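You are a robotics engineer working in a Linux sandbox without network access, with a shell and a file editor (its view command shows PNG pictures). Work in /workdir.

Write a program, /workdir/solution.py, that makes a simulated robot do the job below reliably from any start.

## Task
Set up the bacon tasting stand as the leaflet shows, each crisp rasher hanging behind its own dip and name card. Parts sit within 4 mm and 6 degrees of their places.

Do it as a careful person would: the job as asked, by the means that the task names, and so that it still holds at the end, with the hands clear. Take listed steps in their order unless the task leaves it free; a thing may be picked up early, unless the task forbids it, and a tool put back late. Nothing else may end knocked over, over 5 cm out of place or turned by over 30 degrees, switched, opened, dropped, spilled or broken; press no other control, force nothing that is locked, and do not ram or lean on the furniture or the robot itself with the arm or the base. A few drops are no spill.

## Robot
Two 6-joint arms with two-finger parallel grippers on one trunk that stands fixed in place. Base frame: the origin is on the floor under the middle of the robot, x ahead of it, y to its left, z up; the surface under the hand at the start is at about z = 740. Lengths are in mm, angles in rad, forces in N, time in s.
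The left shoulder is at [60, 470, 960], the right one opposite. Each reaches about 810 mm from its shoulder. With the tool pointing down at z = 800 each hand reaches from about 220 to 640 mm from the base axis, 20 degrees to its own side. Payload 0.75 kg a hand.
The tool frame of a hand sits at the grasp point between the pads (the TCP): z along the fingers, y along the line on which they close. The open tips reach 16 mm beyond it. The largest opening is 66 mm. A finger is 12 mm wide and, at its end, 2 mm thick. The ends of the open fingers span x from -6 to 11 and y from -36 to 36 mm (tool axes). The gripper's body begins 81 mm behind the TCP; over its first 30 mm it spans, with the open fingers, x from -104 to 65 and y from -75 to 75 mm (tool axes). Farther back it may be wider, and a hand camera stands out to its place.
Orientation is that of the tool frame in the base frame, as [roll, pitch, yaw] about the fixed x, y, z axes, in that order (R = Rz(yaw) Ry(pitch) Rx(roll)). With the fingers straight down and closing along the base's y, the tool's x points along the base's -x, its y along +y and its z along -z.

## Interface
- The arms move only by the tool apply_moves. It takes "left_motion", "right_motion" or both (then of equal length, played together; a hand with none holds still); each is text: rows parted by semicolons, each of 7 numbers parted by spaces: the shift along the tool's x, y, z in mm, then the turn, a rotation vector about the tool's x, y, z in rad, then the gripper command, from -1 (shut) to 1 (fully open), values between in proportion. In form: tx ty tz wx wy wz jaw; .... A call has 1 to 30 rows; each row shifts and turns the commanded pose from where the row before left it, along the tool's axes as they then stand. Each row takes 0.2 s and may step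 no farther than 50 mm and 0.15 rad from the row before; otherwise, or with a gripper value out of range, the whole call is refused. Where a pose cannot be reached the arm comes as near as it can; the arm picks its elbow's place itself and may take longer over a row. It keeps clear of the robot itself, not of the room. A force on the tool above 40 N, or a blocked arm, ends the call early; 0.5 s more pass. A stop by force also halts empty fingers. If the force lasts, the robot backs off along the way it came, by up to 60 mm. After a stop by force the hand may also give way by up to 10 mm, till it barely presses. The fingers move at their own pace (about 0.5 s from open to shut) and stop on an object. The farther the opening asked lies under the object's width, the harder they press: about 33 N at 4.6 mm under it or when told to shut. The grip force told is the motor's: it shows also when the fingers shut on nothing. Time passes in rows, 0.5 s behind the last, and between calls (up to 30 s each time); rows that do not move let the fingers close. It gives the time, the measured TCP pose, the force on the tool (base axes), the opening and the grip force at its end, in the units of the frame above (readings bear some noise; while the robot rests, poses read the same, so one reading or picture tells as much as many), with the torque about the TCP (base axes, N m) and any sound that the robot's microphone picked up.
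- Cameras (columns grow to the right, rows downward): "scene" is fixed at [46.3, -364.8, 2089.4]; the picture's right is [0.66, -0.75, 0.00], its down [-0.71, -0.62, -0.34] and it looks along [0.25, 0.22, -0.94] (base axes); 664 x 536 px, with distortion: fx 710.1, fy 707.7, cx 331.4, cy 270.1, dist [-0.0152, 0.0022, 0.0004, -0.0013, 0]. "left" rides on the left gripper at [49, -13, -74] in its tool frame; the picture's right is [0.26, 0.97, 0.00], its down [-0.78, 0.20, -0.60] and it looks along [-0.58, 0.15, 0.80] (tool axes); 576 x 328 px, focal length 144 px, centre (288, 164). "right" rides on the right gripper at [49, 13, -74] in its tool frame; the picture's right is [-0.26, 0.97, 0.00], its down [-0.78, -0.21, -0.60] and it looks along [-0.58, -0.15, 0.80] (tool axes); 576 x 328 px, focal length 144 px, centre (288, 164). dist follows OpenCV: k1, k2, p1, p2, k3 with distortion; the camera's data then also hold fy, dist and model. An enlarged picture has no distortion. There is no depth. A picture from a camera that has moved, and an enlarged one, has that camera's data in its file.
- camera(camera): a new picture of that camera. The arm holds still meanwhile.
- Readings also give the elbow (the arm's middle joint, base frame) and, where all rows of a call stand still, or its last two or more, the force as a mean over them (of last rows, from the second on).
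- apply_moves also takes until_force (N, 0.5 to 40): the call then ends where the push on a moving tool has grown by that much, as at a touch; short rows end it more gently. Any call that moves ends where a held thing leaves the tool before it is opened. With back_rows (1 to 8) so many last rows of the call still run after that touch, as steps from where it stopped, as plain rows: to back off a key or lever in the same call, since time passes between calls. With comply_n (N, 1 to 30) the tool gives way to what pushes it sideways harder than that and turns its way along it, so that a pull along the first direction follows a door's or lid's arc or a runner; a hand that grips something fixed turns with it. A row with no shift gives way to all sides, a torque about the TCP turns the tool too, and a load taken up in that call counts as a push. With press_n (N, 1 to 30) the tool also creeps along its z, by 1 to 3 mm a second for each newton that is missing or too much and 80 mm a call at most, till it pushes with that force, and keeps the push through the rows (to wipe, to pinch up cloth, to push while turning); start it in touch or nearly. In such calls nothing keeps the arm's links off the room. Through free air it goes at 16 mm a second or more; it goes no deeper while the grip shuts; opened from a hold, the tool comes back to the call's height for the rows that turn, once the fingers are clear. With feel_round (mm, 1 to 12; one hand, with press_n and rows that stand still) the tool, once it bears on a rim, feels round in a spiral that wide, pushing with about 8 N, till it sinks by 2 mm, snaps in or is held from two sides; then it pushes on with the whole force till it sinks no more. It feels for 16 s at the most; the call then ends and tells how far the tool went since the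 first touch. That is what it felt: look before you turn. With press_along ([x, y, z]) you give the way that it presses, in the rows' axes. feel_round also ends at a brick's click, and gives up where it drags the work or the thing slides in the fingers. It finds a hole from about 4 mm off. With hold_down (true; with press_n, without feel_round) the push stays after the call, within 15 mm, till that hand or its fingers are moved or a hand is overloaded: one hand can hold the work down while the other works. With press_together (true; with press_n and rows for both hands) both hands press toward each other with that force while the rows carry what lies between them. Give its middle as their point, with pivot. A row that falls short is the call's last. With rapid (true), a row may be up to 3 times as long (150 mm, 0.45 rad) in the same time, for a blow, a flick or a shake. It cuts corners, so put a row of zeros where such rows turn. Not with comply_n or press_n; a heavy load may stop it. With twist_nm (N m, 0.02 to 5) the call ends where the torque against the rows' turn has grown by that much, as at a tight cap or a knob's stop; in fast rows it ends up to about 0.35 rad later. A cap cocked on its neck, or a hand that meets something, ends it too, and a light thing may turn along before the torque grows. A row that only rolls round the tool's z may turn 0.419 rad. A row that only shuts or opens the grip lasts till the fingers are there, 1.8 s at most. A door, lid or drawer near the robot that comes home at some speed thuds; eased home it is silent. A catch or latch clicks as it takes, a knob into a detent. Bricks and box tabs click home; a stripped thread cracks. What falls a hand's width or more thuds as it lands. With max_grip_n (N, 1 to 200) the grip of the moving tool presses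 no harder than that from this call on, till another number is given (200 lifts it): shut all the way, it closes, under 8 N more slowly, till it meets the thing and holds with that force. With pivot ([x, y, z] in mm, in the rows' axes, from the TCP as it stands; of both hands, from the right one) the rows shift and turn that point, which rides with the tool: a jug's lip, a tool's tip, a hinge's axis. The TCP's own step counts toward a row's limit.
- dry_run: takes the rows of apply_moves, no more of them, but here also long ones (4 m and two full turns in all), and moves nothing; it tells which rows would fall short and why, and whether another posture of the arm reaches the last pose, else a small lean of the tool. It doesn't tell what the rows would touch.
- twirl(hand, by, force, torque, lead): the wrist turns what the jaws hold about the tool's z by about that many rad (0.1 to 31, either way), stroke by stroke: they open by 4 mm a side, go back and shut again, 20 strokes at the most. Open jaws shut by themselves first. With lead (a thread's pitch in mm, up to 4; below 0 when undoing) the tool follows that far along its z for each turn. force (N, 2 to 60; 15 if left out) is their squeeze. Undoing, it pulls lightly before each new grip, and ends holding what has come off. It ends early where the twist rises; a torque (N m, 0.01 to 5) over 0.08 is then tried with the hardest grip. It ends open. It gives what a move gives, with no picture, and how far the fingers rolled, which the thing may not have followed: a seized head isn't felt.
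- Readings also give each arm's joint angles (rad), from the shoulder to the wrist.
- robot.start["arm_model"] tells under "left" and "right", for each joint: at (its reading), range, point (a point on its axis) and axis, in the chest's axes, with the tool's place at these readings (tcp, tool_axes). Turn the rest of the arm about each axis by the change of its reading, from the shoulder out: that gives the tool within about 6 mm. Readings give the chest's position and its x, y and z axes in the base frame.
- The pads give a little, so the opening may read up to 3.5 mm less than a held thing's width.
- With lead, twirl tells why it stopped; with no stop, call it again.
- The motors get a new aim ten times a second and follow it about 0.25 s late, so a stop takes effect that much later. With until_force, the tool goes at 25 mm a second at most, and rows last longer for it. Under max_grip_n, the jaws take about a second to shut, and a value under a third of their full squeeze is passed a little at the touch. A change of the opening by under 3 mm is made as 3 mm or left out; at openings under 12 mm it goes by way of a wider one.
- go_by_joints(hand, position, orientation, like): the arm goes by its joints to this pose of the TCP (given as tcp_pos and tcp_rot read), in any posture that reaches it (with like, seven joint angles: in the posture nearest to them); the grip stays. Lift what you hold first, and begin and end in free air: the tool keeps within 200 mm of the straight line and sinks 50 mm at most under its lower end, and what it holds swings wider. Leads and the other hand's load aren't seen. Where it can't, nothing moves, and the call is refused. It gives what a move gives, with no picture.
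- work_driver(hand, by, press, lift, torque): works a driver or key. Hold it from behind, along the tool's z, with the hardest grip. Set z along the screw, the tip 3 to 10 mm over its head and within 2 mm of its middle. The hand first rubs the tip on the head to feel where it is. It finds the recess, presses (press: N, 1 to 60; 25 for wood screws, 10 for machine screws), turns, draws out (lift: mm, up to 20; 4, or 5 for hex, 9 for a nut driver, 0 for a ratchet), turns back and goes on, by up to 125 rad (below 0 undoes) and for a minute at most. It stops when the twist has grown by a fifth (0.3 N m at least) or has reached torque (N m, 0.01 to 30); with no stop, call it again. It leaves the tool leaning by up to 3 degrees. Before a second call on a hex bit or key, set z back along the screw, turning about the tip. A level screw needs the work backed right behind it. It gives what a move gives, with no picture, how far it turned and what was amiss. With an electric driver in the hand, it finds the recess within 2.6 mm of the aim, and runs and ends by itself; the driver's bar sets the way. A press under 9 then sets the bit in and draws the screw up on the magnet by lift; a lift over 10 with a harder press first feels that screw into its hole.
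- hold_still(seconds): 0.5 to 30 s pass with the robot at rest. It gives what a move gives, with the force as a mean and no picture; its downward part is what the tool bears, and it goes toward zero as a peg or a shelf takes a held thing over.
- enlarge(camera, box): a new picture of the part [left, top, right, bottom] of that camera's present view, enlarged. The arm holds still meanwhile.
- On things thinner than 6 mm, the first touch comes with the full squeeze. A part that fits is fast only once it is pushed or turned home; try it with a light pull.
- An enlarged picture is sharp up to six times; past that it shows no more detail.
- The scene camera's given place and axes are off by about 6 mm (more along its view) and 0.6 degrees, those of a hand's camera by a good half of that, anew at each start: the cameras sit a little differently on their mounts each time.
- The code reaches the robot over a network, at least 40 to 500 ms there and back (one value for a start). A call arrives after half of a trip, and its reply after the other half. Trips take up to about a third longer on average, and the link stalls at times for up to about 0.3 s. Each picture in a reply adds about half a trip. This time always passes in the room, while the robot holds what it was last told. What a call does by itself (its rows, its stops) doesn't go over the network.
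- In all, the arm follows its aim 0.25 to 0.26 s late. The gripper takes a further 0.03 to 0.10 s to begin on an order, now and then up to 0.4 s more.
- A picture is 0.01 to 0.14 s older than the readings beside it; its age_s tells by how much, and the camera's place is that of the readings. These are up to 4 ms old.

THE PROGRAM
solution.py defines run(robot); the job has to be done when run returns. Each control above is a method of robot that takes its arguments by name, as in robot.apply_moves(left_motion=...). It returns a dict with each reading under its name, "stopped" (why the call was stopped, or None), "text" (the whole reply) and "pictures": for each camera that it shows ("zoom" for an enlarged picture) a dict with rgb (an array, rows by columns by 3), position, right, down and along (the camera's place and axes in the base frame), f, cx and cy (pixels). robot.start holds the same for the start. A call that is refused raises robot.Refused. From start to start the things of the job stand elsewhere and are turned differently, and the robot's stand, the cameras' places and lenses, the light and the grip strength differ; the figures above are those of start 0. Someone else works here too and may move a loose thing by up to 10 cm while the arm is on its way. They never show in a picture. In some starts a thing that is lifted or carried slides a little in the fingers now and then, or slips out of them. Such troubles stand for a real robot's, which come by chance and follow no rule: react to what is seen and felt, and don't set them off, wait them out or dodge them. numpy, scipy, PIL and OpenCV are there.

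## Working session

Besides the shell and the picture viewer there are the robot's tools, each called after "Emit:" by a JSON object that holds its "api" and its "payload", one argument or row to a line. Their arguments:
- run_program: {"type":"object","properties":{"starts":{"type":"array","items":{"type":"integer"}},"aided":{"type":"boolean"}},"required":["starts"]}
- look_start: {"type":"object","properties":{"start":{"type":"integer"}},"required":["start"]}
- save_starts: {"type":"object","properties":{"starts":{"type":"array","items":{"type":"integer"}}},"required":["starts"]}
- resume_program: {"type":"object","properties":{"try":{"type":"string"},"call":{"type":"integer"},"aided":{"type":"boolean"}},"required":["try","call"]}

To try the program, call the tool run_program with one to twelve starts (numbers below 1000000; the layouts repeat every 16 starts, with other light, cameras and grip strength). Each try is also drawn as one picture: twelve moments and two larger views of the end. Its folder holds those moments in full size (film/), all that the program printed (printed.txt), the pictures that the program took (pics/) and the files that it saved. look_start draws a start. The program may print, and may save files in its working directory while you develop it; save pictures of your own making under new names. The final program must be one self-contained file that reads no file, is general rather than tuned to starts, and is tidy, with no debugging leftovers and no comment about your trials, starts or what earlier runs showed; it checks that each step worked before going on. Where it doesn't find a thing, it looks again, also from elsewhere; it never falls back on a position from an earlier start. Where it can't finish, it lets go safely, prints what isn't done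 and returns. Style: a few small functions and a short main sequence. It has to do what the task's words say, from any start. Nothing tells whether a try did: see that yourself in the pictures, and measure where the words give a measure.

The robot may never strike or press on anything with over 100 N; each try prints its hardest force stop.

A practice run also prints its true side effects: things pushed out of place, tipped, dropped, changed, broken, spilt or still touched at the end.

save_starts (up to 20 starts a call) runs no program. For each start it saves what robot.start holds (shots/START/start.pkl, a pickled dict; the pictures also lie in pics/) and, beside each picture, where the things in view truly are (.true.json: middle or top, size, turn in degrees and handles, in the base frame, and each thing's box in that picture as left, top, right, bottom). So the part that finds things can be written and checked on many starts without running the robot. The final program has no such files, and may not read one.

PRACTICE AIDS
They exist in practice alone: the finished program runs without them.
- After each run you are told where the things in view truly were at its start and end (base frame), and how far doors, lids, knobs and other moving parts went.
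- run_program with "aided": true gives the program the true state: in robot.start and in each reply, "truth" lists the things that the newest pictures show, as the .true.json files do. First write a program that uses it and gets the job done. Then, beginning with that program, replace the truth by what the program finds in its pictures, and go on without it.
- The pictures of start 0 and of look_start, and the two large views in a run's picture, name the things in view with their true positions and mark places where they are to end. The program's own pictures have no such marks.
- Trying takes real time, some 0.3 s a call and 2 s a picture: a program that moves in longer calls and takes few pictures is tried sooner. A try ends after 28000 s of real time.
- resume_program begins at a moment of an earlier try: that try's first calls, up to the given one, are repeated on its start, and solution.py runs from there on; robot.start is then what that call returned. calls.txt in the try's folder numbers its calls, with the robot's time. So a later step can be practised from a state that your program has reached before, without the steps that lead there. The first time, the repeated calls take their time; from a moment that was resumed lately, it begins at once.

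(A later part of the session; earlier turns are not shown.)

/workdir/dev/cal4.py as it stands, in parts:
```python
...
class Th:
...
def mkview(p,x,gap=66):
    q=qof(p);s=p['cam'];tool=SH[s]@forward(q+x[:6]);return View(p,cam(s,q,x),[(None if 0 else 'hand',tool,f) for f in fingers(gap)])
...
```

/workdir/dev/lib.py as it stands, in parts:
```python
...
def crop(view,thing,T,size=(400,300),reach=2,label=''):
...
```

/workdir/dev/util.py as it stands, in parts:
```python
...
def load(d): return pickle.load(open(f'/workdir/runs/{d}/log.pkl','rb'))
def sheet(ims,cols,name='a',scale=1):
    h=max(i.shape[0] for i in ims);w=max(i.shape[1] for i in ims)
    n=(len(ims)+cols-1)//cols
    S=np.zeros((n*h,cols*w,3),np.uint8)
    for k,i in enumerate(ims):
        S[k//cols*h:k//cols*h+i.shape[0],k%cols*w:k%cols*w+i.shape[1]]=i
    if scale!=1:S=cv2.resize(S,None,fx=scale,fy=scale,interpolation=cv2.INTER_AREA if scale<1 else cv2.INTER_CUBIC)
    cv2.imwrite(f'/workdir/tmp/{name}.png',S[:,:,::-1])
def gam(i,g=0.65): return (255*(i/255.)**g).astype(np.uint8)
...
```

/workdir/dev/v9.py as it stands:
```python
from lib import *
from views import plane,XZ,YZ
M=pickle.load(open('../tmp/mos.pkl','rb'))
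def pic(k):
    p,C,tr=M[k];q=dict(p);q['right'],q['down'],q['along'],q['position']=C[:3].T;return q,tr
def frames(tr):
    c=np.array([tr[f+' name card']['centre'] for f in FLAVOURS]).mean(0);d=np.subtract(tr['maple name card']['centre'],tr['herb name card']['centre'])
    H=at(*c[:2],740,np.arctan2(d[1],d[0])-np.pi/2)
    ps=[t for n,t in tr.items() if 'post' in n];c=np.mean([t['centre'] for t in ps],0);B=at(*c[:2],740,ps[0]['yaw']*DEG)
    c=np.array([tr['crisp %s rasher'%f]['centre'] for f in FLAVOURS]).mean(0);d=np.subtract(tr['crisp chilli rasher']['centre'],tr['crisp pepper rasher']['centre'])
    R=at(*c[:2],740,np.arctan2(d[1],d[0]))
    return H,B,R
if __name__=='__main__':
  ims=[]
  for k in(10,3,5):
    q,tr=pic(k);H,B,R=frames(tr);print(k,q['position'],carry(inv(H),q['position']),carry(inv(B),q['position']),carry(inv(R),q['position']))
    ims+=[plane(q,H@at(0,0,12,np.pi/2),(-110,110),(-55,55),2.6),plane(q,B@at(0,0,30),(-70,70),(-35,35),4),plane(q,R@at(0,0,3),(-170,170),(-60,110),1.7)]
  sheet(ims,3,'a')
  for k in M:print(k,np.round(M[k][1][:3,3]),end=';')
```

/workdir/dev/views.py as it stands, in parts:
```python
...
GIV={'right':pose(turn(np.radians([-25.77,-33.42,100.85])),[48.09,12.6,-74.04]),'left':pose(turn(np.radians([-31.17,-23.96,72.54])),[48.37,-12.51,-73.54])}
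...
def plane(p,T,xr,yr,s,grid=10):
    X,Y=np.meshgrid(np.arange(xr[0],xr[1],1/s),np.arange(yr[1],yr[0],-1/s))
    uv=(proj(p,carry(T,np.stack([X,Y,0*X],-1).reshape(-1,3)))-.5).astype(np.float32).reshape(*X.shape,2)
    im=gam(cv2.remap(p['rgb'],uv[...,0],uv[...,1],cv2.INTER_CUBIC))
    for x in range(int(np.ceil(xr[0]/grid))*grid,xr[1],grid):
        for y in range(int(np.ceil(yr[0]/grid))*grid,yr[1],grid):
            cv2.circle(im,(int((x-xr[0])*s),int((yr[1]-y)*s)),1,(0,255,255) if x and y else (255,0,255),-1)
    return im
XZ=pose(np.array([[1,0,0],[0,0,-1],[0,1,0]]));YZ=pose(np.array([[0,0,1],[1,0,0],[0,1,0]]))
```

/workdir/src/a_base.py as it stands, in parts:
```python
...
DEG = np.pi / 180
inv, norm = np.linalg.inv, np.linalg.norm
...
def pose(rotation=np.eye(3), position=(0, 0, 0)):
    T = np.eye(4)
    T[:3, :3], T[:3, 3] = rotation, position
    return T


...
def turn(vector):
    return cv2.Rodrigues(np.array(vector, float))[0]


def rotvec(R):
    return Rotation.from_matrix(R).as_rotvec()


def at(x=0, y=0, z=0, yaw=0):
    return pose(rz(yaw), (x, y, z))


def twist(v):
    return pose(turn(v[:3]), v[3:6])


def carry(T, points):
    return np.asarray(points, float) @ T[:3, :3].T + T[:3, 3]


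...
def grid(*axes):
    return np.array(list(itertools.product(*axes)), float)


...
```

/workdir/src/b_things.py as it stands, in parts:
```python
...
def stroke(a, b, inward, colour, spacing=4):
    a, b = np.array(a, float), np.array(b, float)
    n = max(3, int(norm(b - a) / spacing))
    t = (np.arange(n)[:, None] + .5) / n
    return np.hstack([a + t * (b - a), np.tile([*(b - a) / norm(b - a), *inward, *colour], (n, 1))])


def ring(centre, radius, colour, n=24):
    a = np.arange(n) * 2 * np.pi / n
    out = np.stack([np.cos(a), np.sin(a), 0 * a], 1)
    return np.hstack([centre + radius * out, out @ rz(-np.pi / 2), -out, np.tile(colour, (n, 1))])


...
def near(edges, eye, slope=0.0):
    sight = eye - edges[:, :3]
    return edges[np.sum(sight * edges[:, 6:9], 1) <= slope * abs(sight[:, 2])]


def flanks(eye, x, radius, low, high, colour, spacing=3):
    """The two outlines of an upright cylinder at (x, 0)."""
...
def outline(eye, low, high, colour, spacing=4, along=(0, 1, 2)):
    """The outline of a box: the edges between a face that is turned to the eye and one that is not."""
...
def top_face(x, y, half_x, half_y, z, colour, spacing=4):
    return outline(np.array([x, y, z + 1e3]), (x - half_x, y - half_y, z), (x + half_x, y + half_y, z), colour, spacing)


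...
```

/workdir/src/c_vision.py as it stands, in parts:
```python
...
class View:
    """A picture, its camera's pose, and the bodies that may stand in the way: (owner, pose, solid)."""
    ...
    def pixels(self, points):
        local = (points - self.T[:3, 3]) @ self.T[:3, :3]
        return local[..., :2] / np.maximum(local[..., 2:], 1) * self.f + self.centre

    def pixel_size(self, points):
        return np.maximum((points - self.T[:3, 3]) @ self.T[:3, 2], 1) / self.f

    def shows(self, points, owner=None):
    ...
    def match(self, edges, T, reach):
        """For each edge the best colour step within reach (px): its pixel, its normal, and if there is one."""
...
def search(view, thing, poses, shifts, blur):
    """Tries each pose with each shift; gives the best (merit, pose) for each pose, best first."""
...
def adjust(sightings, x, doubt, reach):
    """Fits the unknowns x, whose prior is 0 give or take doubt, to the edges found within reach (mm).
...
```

View /workdir/tmp/a.png

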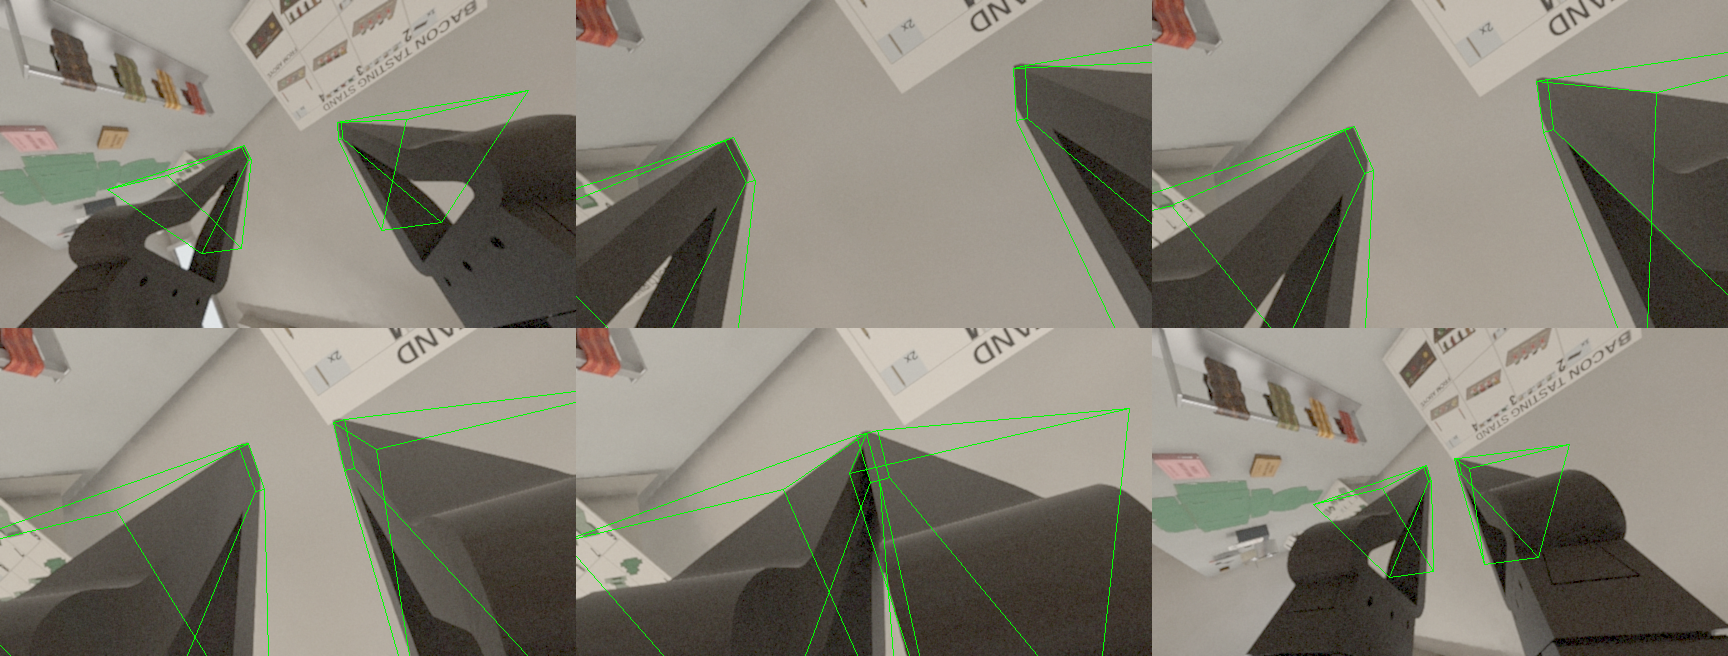

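```bash
cd /workdir/dev && cat > shape.py <<'E'
from cal4 import *
def shape_fit(fn,g,sig,obs,reaches=(2,1.5,1,.6,0,0,0),show=None,cols=4,size=(420,300)):
    """obs: [views,T,doubt]; sig: {name:prior sigma}"""
    g=dict(g);g0=dict(g);names=list(sig);xs=[np.zeros(6) for o in obs]
    for reach in reaches:
        th=Th(lambda eye:fn(eye,g));H=np.diag([sig[n]**-2. for n in names]);b=H@np.array([g[n]-g0[n] for n in names]);sh=[];parts=[]
        for k,(views,T0,doubt) in enumerate(obs):
            d=np.multiply(doubt,[DEG]*3+[1]*3)
            xs[k],s=adjust([(v,th,lambda x:T0@twist(x)) for v in views],xs[k],d,reach);sh.append(s);T=T0@twist(xs[k])
            A=np.zeros((6+len(names),)*2);c=np.zeros(6+len(names));A[:6,:6]=np.diag(d**-2.);c[:6]=xs[k]/d**2
            for v in views:
                eye=carry(inv(T),v.T[:3,3]);E=np.vstack(fn(eye,g));ok=v.shows(carry(T,E[:,:3]),th)
                if ok.sum()<4:continue
                size_=np.median(v.pixel_size(carry(T,E[ok,:3])));grain=np.hypot(.4,.15/size_);rad=np.clip(reach/size_,1.5+2*grain,30)
                m,n,f=v.match(E[ok],T,rad);err=lambda T,E:np.sum((v.pixels(carry(T,E[ok,:3]))-m)*n,1);e=err(T,E)
                J=[(err(T0@twist(xs[k]+dd),E)-e)/1e-5 for dd in np.eye(6)*1e-5]
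                for nm in names:
                    for dd in(1e-4,-1e-4):
                        E2=np.vstack(fn(eye,dict(g,**{nm:g[nm]+dd})))
                        if len(E2)==len(E):J.append((err(T,E2)-e)/dd);break
                    else:J.append(0*e)
                J=np.stack(J,1);w=f/(1+(e/(rad/3))**2)/(grain**2*max(1,f.sum()/25));A+=J.T*w@J;c+=J.T@(w*e)
            K=A[6:,:6]@inv(A[:6,:6]);H=H+A[6:,6:]-K@A[:6,6:];b=b+c[6:]-K@c[:6];parts.append((A,c))
        dg=-np.linalg.solve(H,b)
        for k,(A,c) in enumerate(parts):xs[k]=xs[k]-np.linalg.solve(A[:6,:6],c[:6]+A[:6,6:]@dg)
        for n,dd in zip(names,dg):g[n]+=dd
    sd=np.sqrt(np.diag(inv(H)));print(' '.join('%s=%.2f(%.2f)'%(n,g[n],s) for n,s in zip(names,sd)));print(' share',np.array(sh))
    X=np.array(xs)/([DEG]*3+[1]*3);print(' pose mean',X.mean(0),'sd',X.std(0))
    th=Th(lambda eye:fn(eye,g))
    return g,[crop(o[0][-1],th,o[1]@twist(x),size) for o,x in zip(obs,xs)]
CAL=pickle.load(open('../tmp/cal.pkl','rb'))
E
cat > s1.py <<'E'
from shape import *
def fn(eye,g):
    gap=66;found=[]
    for s in(-1,1):
        y=s*gap/2
        found+=[stroke((6.4,y+s*g['a'],15),(g['b'],y+s*16,-14),(-1,-s,0),DARK,2),stroke((-5,y,g['z']),(5,y,g['z']),(0,0,-1),DARK,1),stroke((g['c'],y,15),(g['d'],y+s*1.9,-14),(1,0,0),DARK,2)]
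    return found
obs=[]
for run in CAL:
    L=load(run)
    for side in('left','right'):
        P=[p for p in L if p['cam']==side and 'r' in p][1::2];M=GIV[side]@twist(CAL[run][0][side][6:])
        obs.append([[View(p,M) for p in P[::5]],np.eye(4),(.15,.15,.5,.5,.5,.7)])
g,ims=shape_fit(fn,dict(a=2.2,b=18,z=16,c=-6.5,d=-18),dict(a=1,b=3,z=.1,c=1,d=3),obs)
for o in obs:
    sh,T=fit(o[0],Th(lambda e:fn(e,g)),np.eye(4),o[2],1.5);print(sh,np.degrees(rotvec(T[:3,:3])),T[:3,3])
sheet(ims,4)
E
python s1.py
cat > s2.py <<'E'
from shape import *
X,S=CAL['006_start10'];L=load('012_start10');M=pickle.load(open('../tmp/mos.pkl','rb'))
from v9 import frames
tr=M[10][2]
def V(*ids): return [mkview(L[i],X[L[i]['cam']]) for i in ids]
def P(t,dz=0): return at(*t['centre'][:2],t['foot_top_z'][0]+dz,t['yaw']*DEG)
def start(views,fn,g,T,r=8):
    th=Th(lambda e:fn(e,g));return search(views[-1],th,[T],grid(np.arange(-r,r+.1,.5),np.arange(-r,r+.1,.5),[0]),.7)[0][1]
def mv(k): return View(M[k][0],M[k][1])
FLAT=(.3,.3,2,3,3,.7)
def cup(eye,g):
    return [near(ring((0,0,g['zi']),g['ri'],SAUCE,36),eye),far(ring((0,0,g['zs']),g['rs'],SAUCE,36),eye),far(ring((0,0,35),g['ro'],LIGHT,36),eye,-.1),flanks(eye,0,23,5,33,ANY),near(ring((0,0,g['zb']),g['rb'],ANY,36),eye,-.2)]
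def post(eye,g):
    return [flanks(eye,0,7,28,149,BRASS,6),flanks(eye,0,g['rp'],153,163,BRASS,2),far(ring((0,0,g['sh']),7,BRASS),eye,-.1),near(ring((0,0,g['sh']),7,LIGHT),eye,-.1),far(ring((0,0,g['tip']),g['rt'],ANY,8),eye)]
def rail(eye,g):
    ends=(-g['x'],g['x']);rims=np.vstack([ring((x,0,14),g['r'],BRASS) for x in ends])
    return [outline(eye,(-156,-g['w'],g['lo']),(156,g['w'],g['hi']),WOOD,5,along=[0]),far(rims[abs(rims[:,0])>160],eye,-.1),near(np.vstack([ring((x,0,0),g['r'],BRASS) for x in ends]),eye,-.15),np.vstack([ring((x,0,14),g['rc'],DARK,12) for x in ends])]
if __name__=='__main__':
    ims=[]
    g=dict(zi=35.5,ri=20.3,zs=32.5,rs=20.3,ro=23,zb=1,rb=22)
    obs=[[v,start(v,cup,g,P(tr[n])),FLAT] for v,n in[(V(32),'mustard cup'),(V(35),'mustard cup'),(V(37),'mustard cup'),(V(37),'ketchup cup'),(V(41),'ketchup cup'),(V(41),'herb dip cup'),(V(25),'mustard cup')]]
    obs+=[[[mv(k)],start([mv(k)],cup,g,P(M[k][2]['mustard cup'])),FLAT] for k in(0,13,1,3,9)]
    g,i=shape_fit(cup,g,dict(zi=.5,ri=1,zs=2,rs=1,ro=.5,zb=1,rb=1),obs);ims+=i[:6]+i[-4:-2]
    g=dict(rp=3.5,sh=150,tip=171,rt=1)
    ps=lambda tr:[t for n,t in tr.items() if 'post' in n]
    obs=[[v,start(v,post,g,P(t)),(.7,.7,1,3,3,.7)] for v,t in[(V(37,38),ps(tr)[0]),(V(37,38),ps(tr)[1]),(V(40,41),ps(tr)[0]),(V(40),ps(tr)[1])]]
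    obs+=[[[mv(k)],start([mv(k)],post,g,P(ps(M[k][2])[0])),(.7,.7,1,3,3,.7)] for k in(0,13,1,3,9)]
    g,i=shape_fit(post,g,dict(rp=1,sh=3,tip=.5,rt=1),obs);ims+=i[:4]+i[5:7]
    g=dict(x=168,r=10,w=5,lo=2,hi=12,rc=6)
    obs=[[v,start(v,rail,g,P(tr['bacon rail'])),(.3,.3,2,3,3,.7)] for v in[V(12,13,14),V(7)]]
    obs+=[[[mv(k)],start([mv(k)],rail,g,P(M[k][2]['bacon rail']),3),FLAT] for k in(0,13,1,3,9)]
    g,i=shape_fit(rail,g,dict(x=1,r=1,w=1,lo=1,hi=1,rc=1),obs);ims+=i[:2]
    sheet(ims,4,'b')
E
python s2.py
```

```text
a=3.22(0.70) b=14.43(0.15) z=15.95(0.10) c=-3.02(0.15) d=-11.19(0.22)
 share [0.67 0.67 0.68 0.68]
 pose mean [ 0.04 -0.    0.04  0.75 -0.   -0.43] sd [0.07 0.08 0.4  0.4  0.39 0.31]
0.7146529562982005 [-0.18  0.27  0.09] [ 0.99 -0.17 -0.29]
0.7616438356164383 [ 0.18  0.24 -0.39] [ 0.11  0.   -0.82]
0.6870588235294117 [-0.16  0.26  0.37] [ 0.52  0.47 -0.67]
0.7506426735218509 [0.13 0.31 0.06] [ 0.55 -0.43 -0.15]
zi=35.06(0.16) ri=20.24(0.07) zs=34.64(0.13) rs=20.25(0.07) ro=22.79(0.06) zb=2.06(0.27) rb=22.79(0.14)
 share [0.83 0.89 0.84 0.82 0.81 0.76 0.86 0.88 0.76 0.89 0.89 0.84]
 pose mean [ 0.01  0.    0.   -0.4   0.3   0.03] sd [0.06 0.05 0.   0.53 0.69 0.23]
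rp=3.43(0.05) sh=149.62(0.41) tip=170.85(0.38) rt=1.37(0.13)
 share [0.27 0.48 0.74 0.5  0.81 0.86 0.76 0.65 0.88]
 pose mean [ 0.24  0.18  0.   -0.11  1.3  -0.03] sd [0.37 0.29 0.   1.14 1.11 0.29]
x=168.14(0.14) r=10.34(0.06) w=4.97(0.07) lo=1.03(0.35) hi=12.48(0.31) rc=6.37(0.05)
 share [0.92 0.69 0.94 0.93 0.94 0.96 0.94]
 pose mean [ 0.01  0.02 -0.06 -0.43 -0.3  -0.03] sd [0.05 0.11 0.24 0.63 0.47 0.18]
```

View /workdir/tmp/b.png

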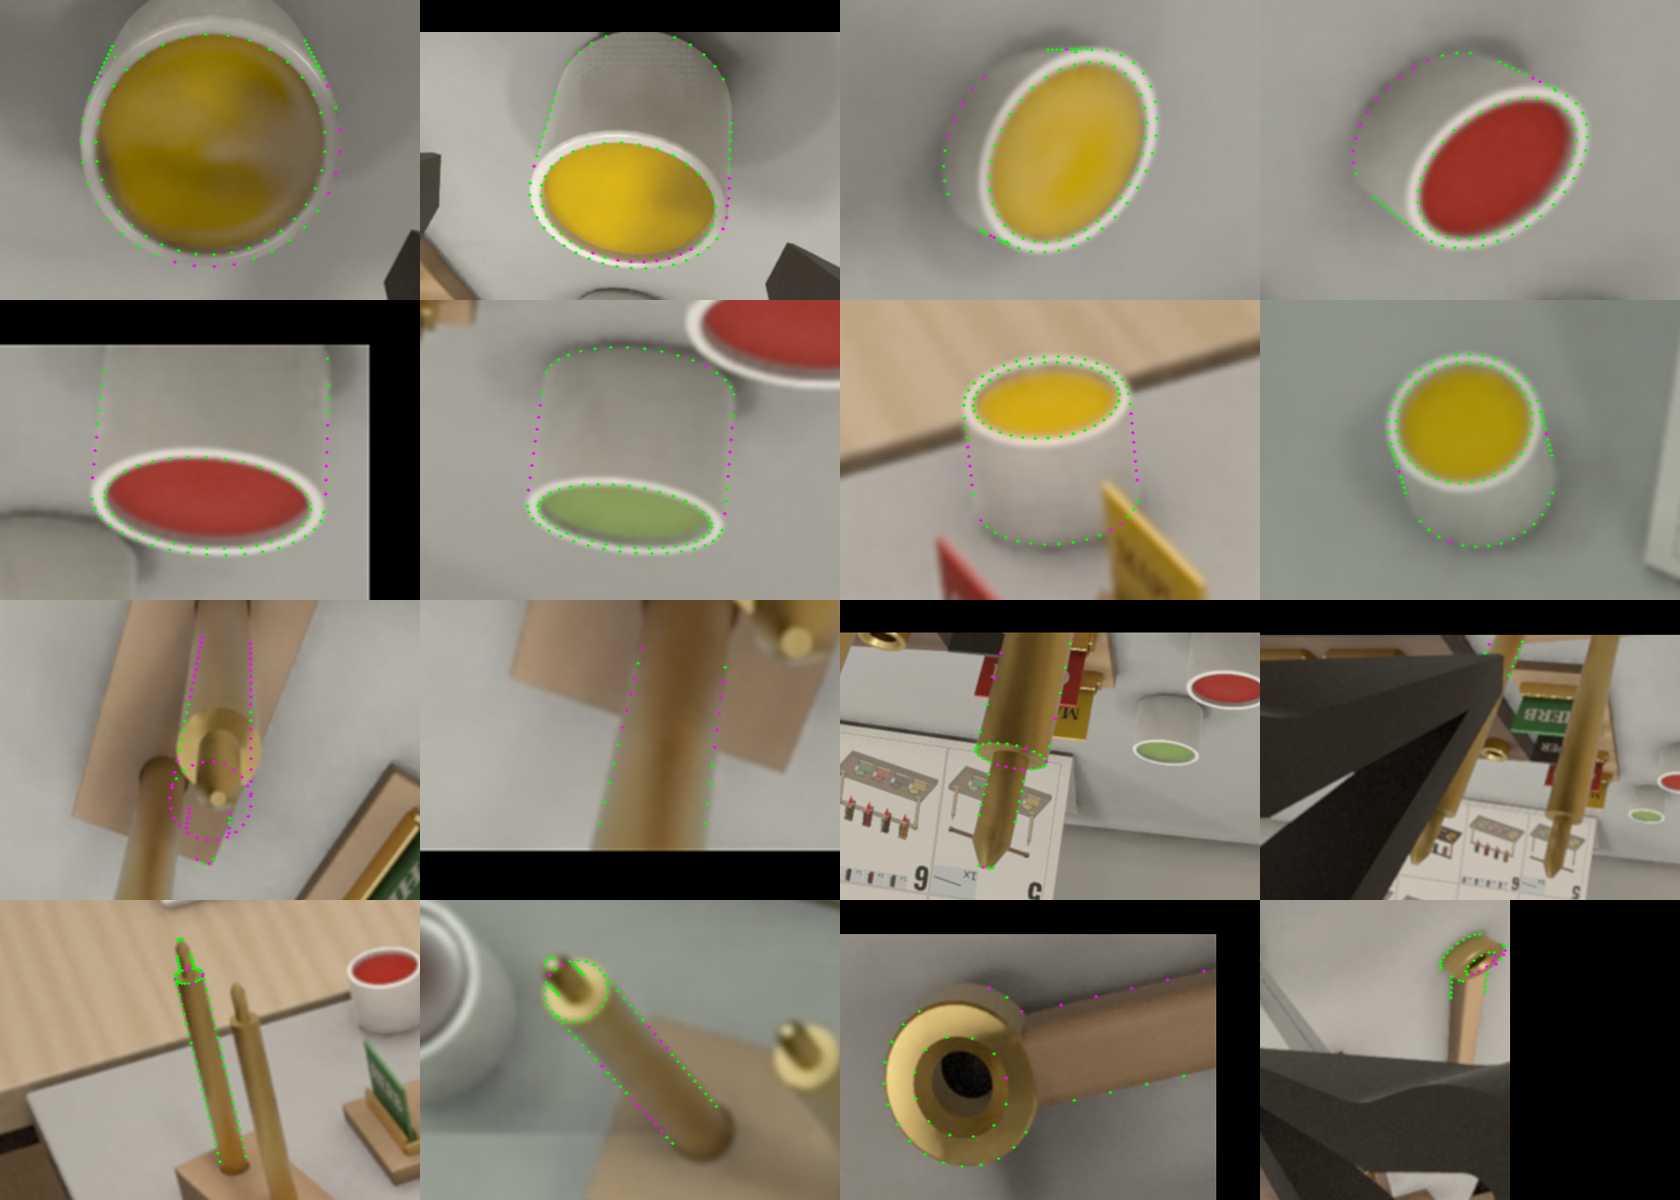

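```bash
cd /workdir/dev && cat > v12.py <<'E'
from shape import *
from views import plane,XZ,YZ
X,S=CAL['006_start10'];L=load('007_start10');ims=[]
M=GIV['right']@twist(X['right'][6:])
for i,g,s in((17,66,-1),(20,42.9,-1),(17,66,1),(20,42.9,1)):
    p=dict(L[i]);p['right'],p['down'],p['along'],p['position']=M[:3].T;p['rgb']=gam(p['rgb'],.6)
    # plane of the inner face
    T=at(0,s*g/2,16)@pose(turn([s*np.radians(3.5),0,0]))@XZ
    ims.append(plane(p,T,(-25,25),(-35,5),9,5))
sheet(ims,4)
E
python v12.py
```

```text
(no output)
```

View /workdir/tmp/a.png

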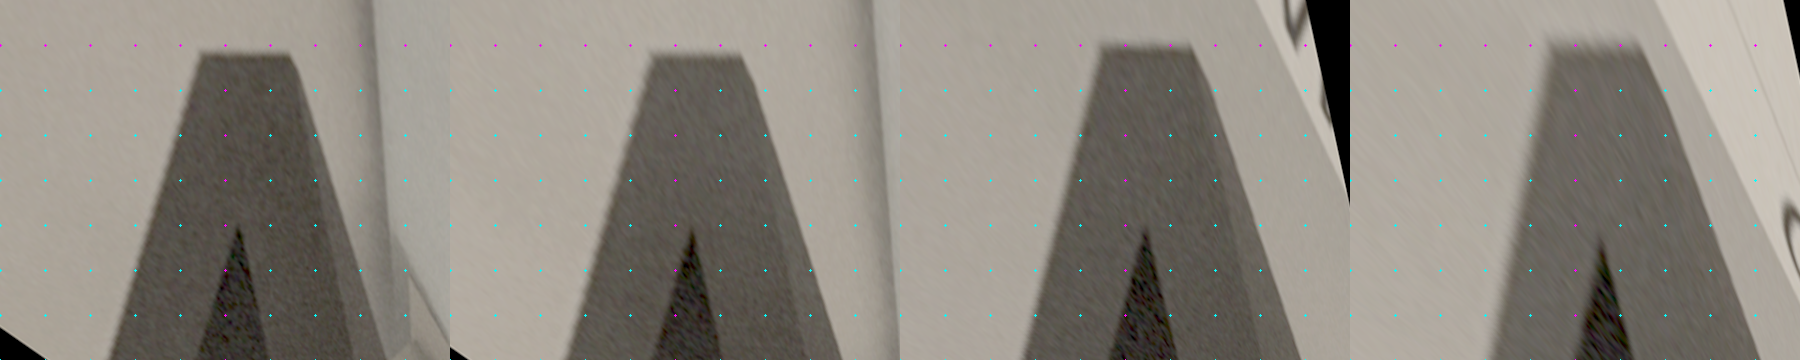

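```bash
cd /workdir/dev && cat > v12.py <<'E'
from s2 import *
from views import plane,XZ,YZ
def pic(v,p):
    q=dict(p);q['right'],q['down'],q['along'],q['position']=v.T[:3].T;return q
R=P(tr['crisp pepper rasher']);R[2,3]=859;Hb=P(tr['crisp herb rasher']);Hb[2,3]=859
ims=[plane(pic(V(i)[0],L[i]),R@at(-15)@YZ,(-25,25),(-95,10),6,5) for i in(2,5)]
ims+=[plane(pic(V(i)[0],L[i]),Hb@at(0,y)@XZ,(-25,25),(-95,10),6,5) for i,y in((11,9),(7,-9))]
ims+=[plane(pic(V(i)[0],L[i]),R,(-50,55),(-25,25),6,5).transpose(1,0,2) for i in(2,5)]
sheet(ims,6)
q,t=__import__('v9').pic(10)
A=np.array([775.64,159.96,743]);B=np.array([717.59,-256.24,743]);u=(B-A)/norm(B-A);w=np.array([144.68,-20.18,265.64]);w/=norm(w)
i1=plane(q,pose(np.stack([u,w,np.cross(u,w)],1),(A+B)/2),(-220,220),(-10,310),2,20)
p,C,t=M[13];q=pic(mv(13),p);H,Bk,Rk=frames(t)
sheet([i1,plane(q,Rk@XZ,(-160,160),(-30,140),2.7,10)],2,'b')
E
python v12.py
```

```text
(no output)
```

View /workdir/tmp/a.png

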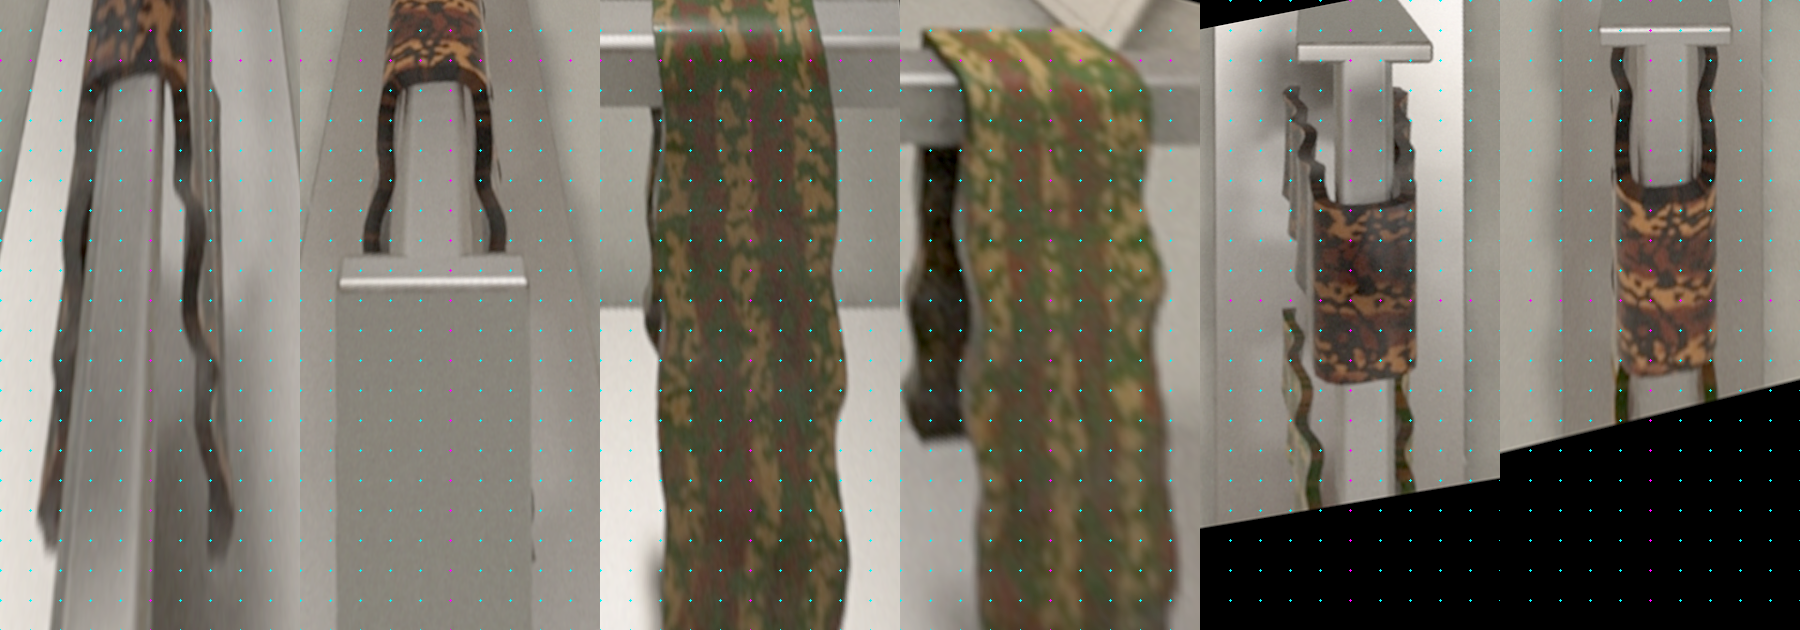

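View /workdir/tmp/b.png

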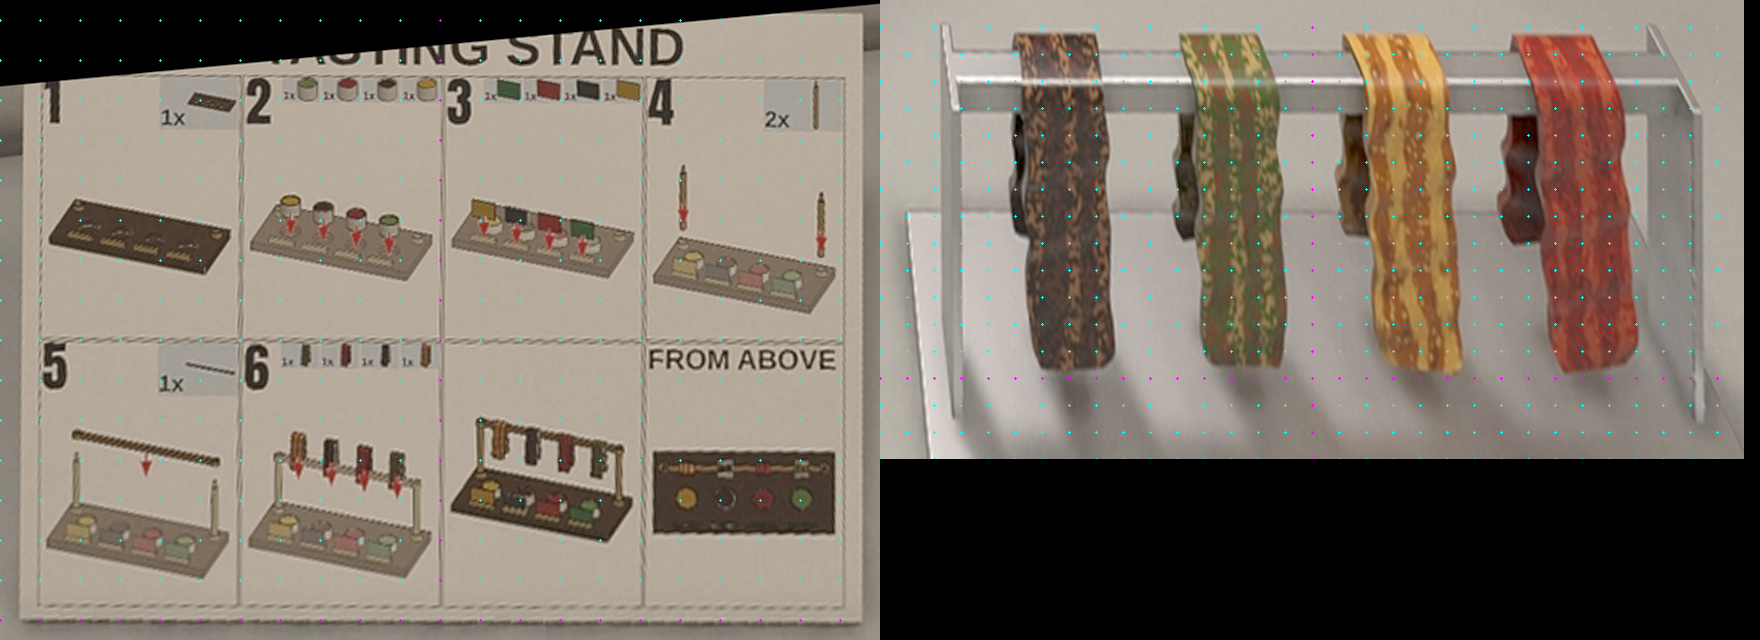

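```bash
cd /workdir/dev && cat > s3.py <<'E'
from s2 import *
def card(eye,g): return [outline(eye,(-g['w'],-g['t'],10),(g['w'],g['t'],g['h']),ANY,2)]
def holder(eye,g):
    lips=np.vstack([top_face(0,y,31.05,4.8,21.25,LIGHT,8) for y in(-72,-24,24,72)])
    return [outline(eye,(-g['a'],-g['b'],0),(g['a'],g['b'],g['h']),WOOD,6),lips[abs(lips[:,4])>.5]]
def block(eye,g): return [outline(eye,(-g['a'],-g['b'],0),(g['a'],g['b'],g['h']),WOOD)]
def rack(eye,g): return [top_face(0,0,g['a'],g['b'],g['h'],ANY,8),outline(eye,(-130,-5,g['z']-10),(130,5,g['z']),ANY,8,along=[0]),*[outline(eye,(s*g['x']-1.5,-g['w'],g['h']),(s*g['x']+1.5,g['w'],g['z']),ANY,8) for s in(-1,1)]]
ims=[];K=(0,13,1,3,9,5,10,12)
g=dict(w=28,t=1,h=44)
obs=[[v,start(v,card,g,P(tr[n+' name card']),2),(2,.5,1,2,2,.5)] for v,n in[(V(26),'pepper'),(V(26),'chilli'),(V(29),'chilli'),(V(29),'maple'),(V(29),'pepper'),(V(25),'herb')]]
g,i=shape_fit(card,g,dict(w=.3,t=.3,h=.3),obs);ims+=i[:4]
g=dict(a=38,b=90,h=12);obs=[[[mv(k)],start([mv(k)],holder,g,frames(M[k][2])[0],4),FLAT] for k in K]+[[V(25),frames(tr)[0],FLAT]]
g,i=shape_fit(holder,g,dict(a=2,b=2,h=.5),obs);ims+=i[:2]+i[-1:]
g=dict(a=50,b=25,h=30);obs=[[[mv(k)],start([mv(k)],block,g,frames(M[k][2])[1],4),FLAT] for k in K]+[[V(37),frames(tr)[1],FLAT]]
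g,i=shape_fit(block,g,dict(a=2,b=2,h=3),obs);ims+=i[:2]
g=dict(a=145,b=40,h=3,z=117,x=135,w=11);obs=[[[mv(k)],start([mv(k)],rack,g,frames(M[k][2])[2],4),FLAT] for k in K]+[[V(i),start(V(i),rack,g,frames(tr)[2],4),FLAT] for i in(1,4,10)]
g,i=shape_fit(rack,g,dict(a=2,b=2,h=1,z=1,x=2,w=2),obs);ims+=i[:2]+i[-1:]
sheet(ims,4,'b')
E
python s3.py; sed -i "s/stroke((6.4,y+s\*g\['a'\],15)/stroke((7.2,y+s*g['a'],15)/; s/stroke((-5,y,g\['z'\]),(5,y,g\['z'\])/stroke((-1.5,y,g['z']),(5.5,y,g['z'])/; s/dict(a=2.2,b=18,z=16,c=-6.5,d=-18),dict(a=1,b=3,z=.1,c=1,d=3)/dict(a=2.2,b=14.4,z=15.6,c=-3,d=-11),dict(a=1,b=3,z=.5,c=1,d=3)/" s1.py; python s1.py
```

```text
w=27.70(0.08) t=0.85(0.06) h=43.76(0.25)
 share [0.76 0.88 0.8  0.94 0.84 0.73]
 pose mean [ 0.22 -0.1  -0.32 -0.03  0.06 -0.05] sd [0.8  0.19 0.18 0.93 0.6  0.32]
a=37.59(0.06) b=89.63(0.09) h=12.21(0.27)
 share [0.89 0.75 0.87 0.9  0.69 0.91 0.91 0.92 0.71]
 pose mean [-0.06  0.09  0.04  0.22 -0.26  0.11] sd [0.13 0.17 0.23 0.64 0.29 0.4 ]
a=49.87(0.09) b=25.11(0.05) h=29.48(0.34)
 share [0.88 0.82 0.87 0.91 0.86 0.77 0.9  0.91 0.89]
 pose mean [ 0.08 -0.03 -0.38  0.05 -0.09 -0.01] sd [0.24 0.03 0.47 0.39 0.36 0.2 ]
a=144.02(0.15) b=39.10(0.06) h=2.98(0.53) z=115.28(0.47) x=133.12(0.13) w=11.60(0.06)
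 share [0.74 0.73 0.8  0.74 0.69 0.81 0.7  0.67 0.79 0.68 0.66]
 pose mean [ 0.03 -0.   -0.05 -1.49  0.43 -0.08] sd [0.18 0.15 0.3  0.7  0.67 0.38]
a=3.35(0.50) b=13.07(0.16) z=15.47(0.27) c=-2.56(0.18) d=-10.28(0.23)
 share [0.93 0.94 0.9  0.95]
 pose mean [ 0.02  0.01  0.03  0.32 -0.01  0.13] sd [0.03 0.03 0.21 0.39 0.37 0.27]
0.9337175792507204 [-0.01  0.01  0.19] [ 0.78 -0.03  0.33]
0.9373134328358209 [ 0.07  0.06 -0.32] [-0.28 -0.06 -0.27]
0.9037974683544304 [-0.   -0.03  0.02] [ 0.48  0.54 -0.03]
0.9481268011527377 [0.02 0.   0.21] [ 0.3  -0.49  0.44]
```

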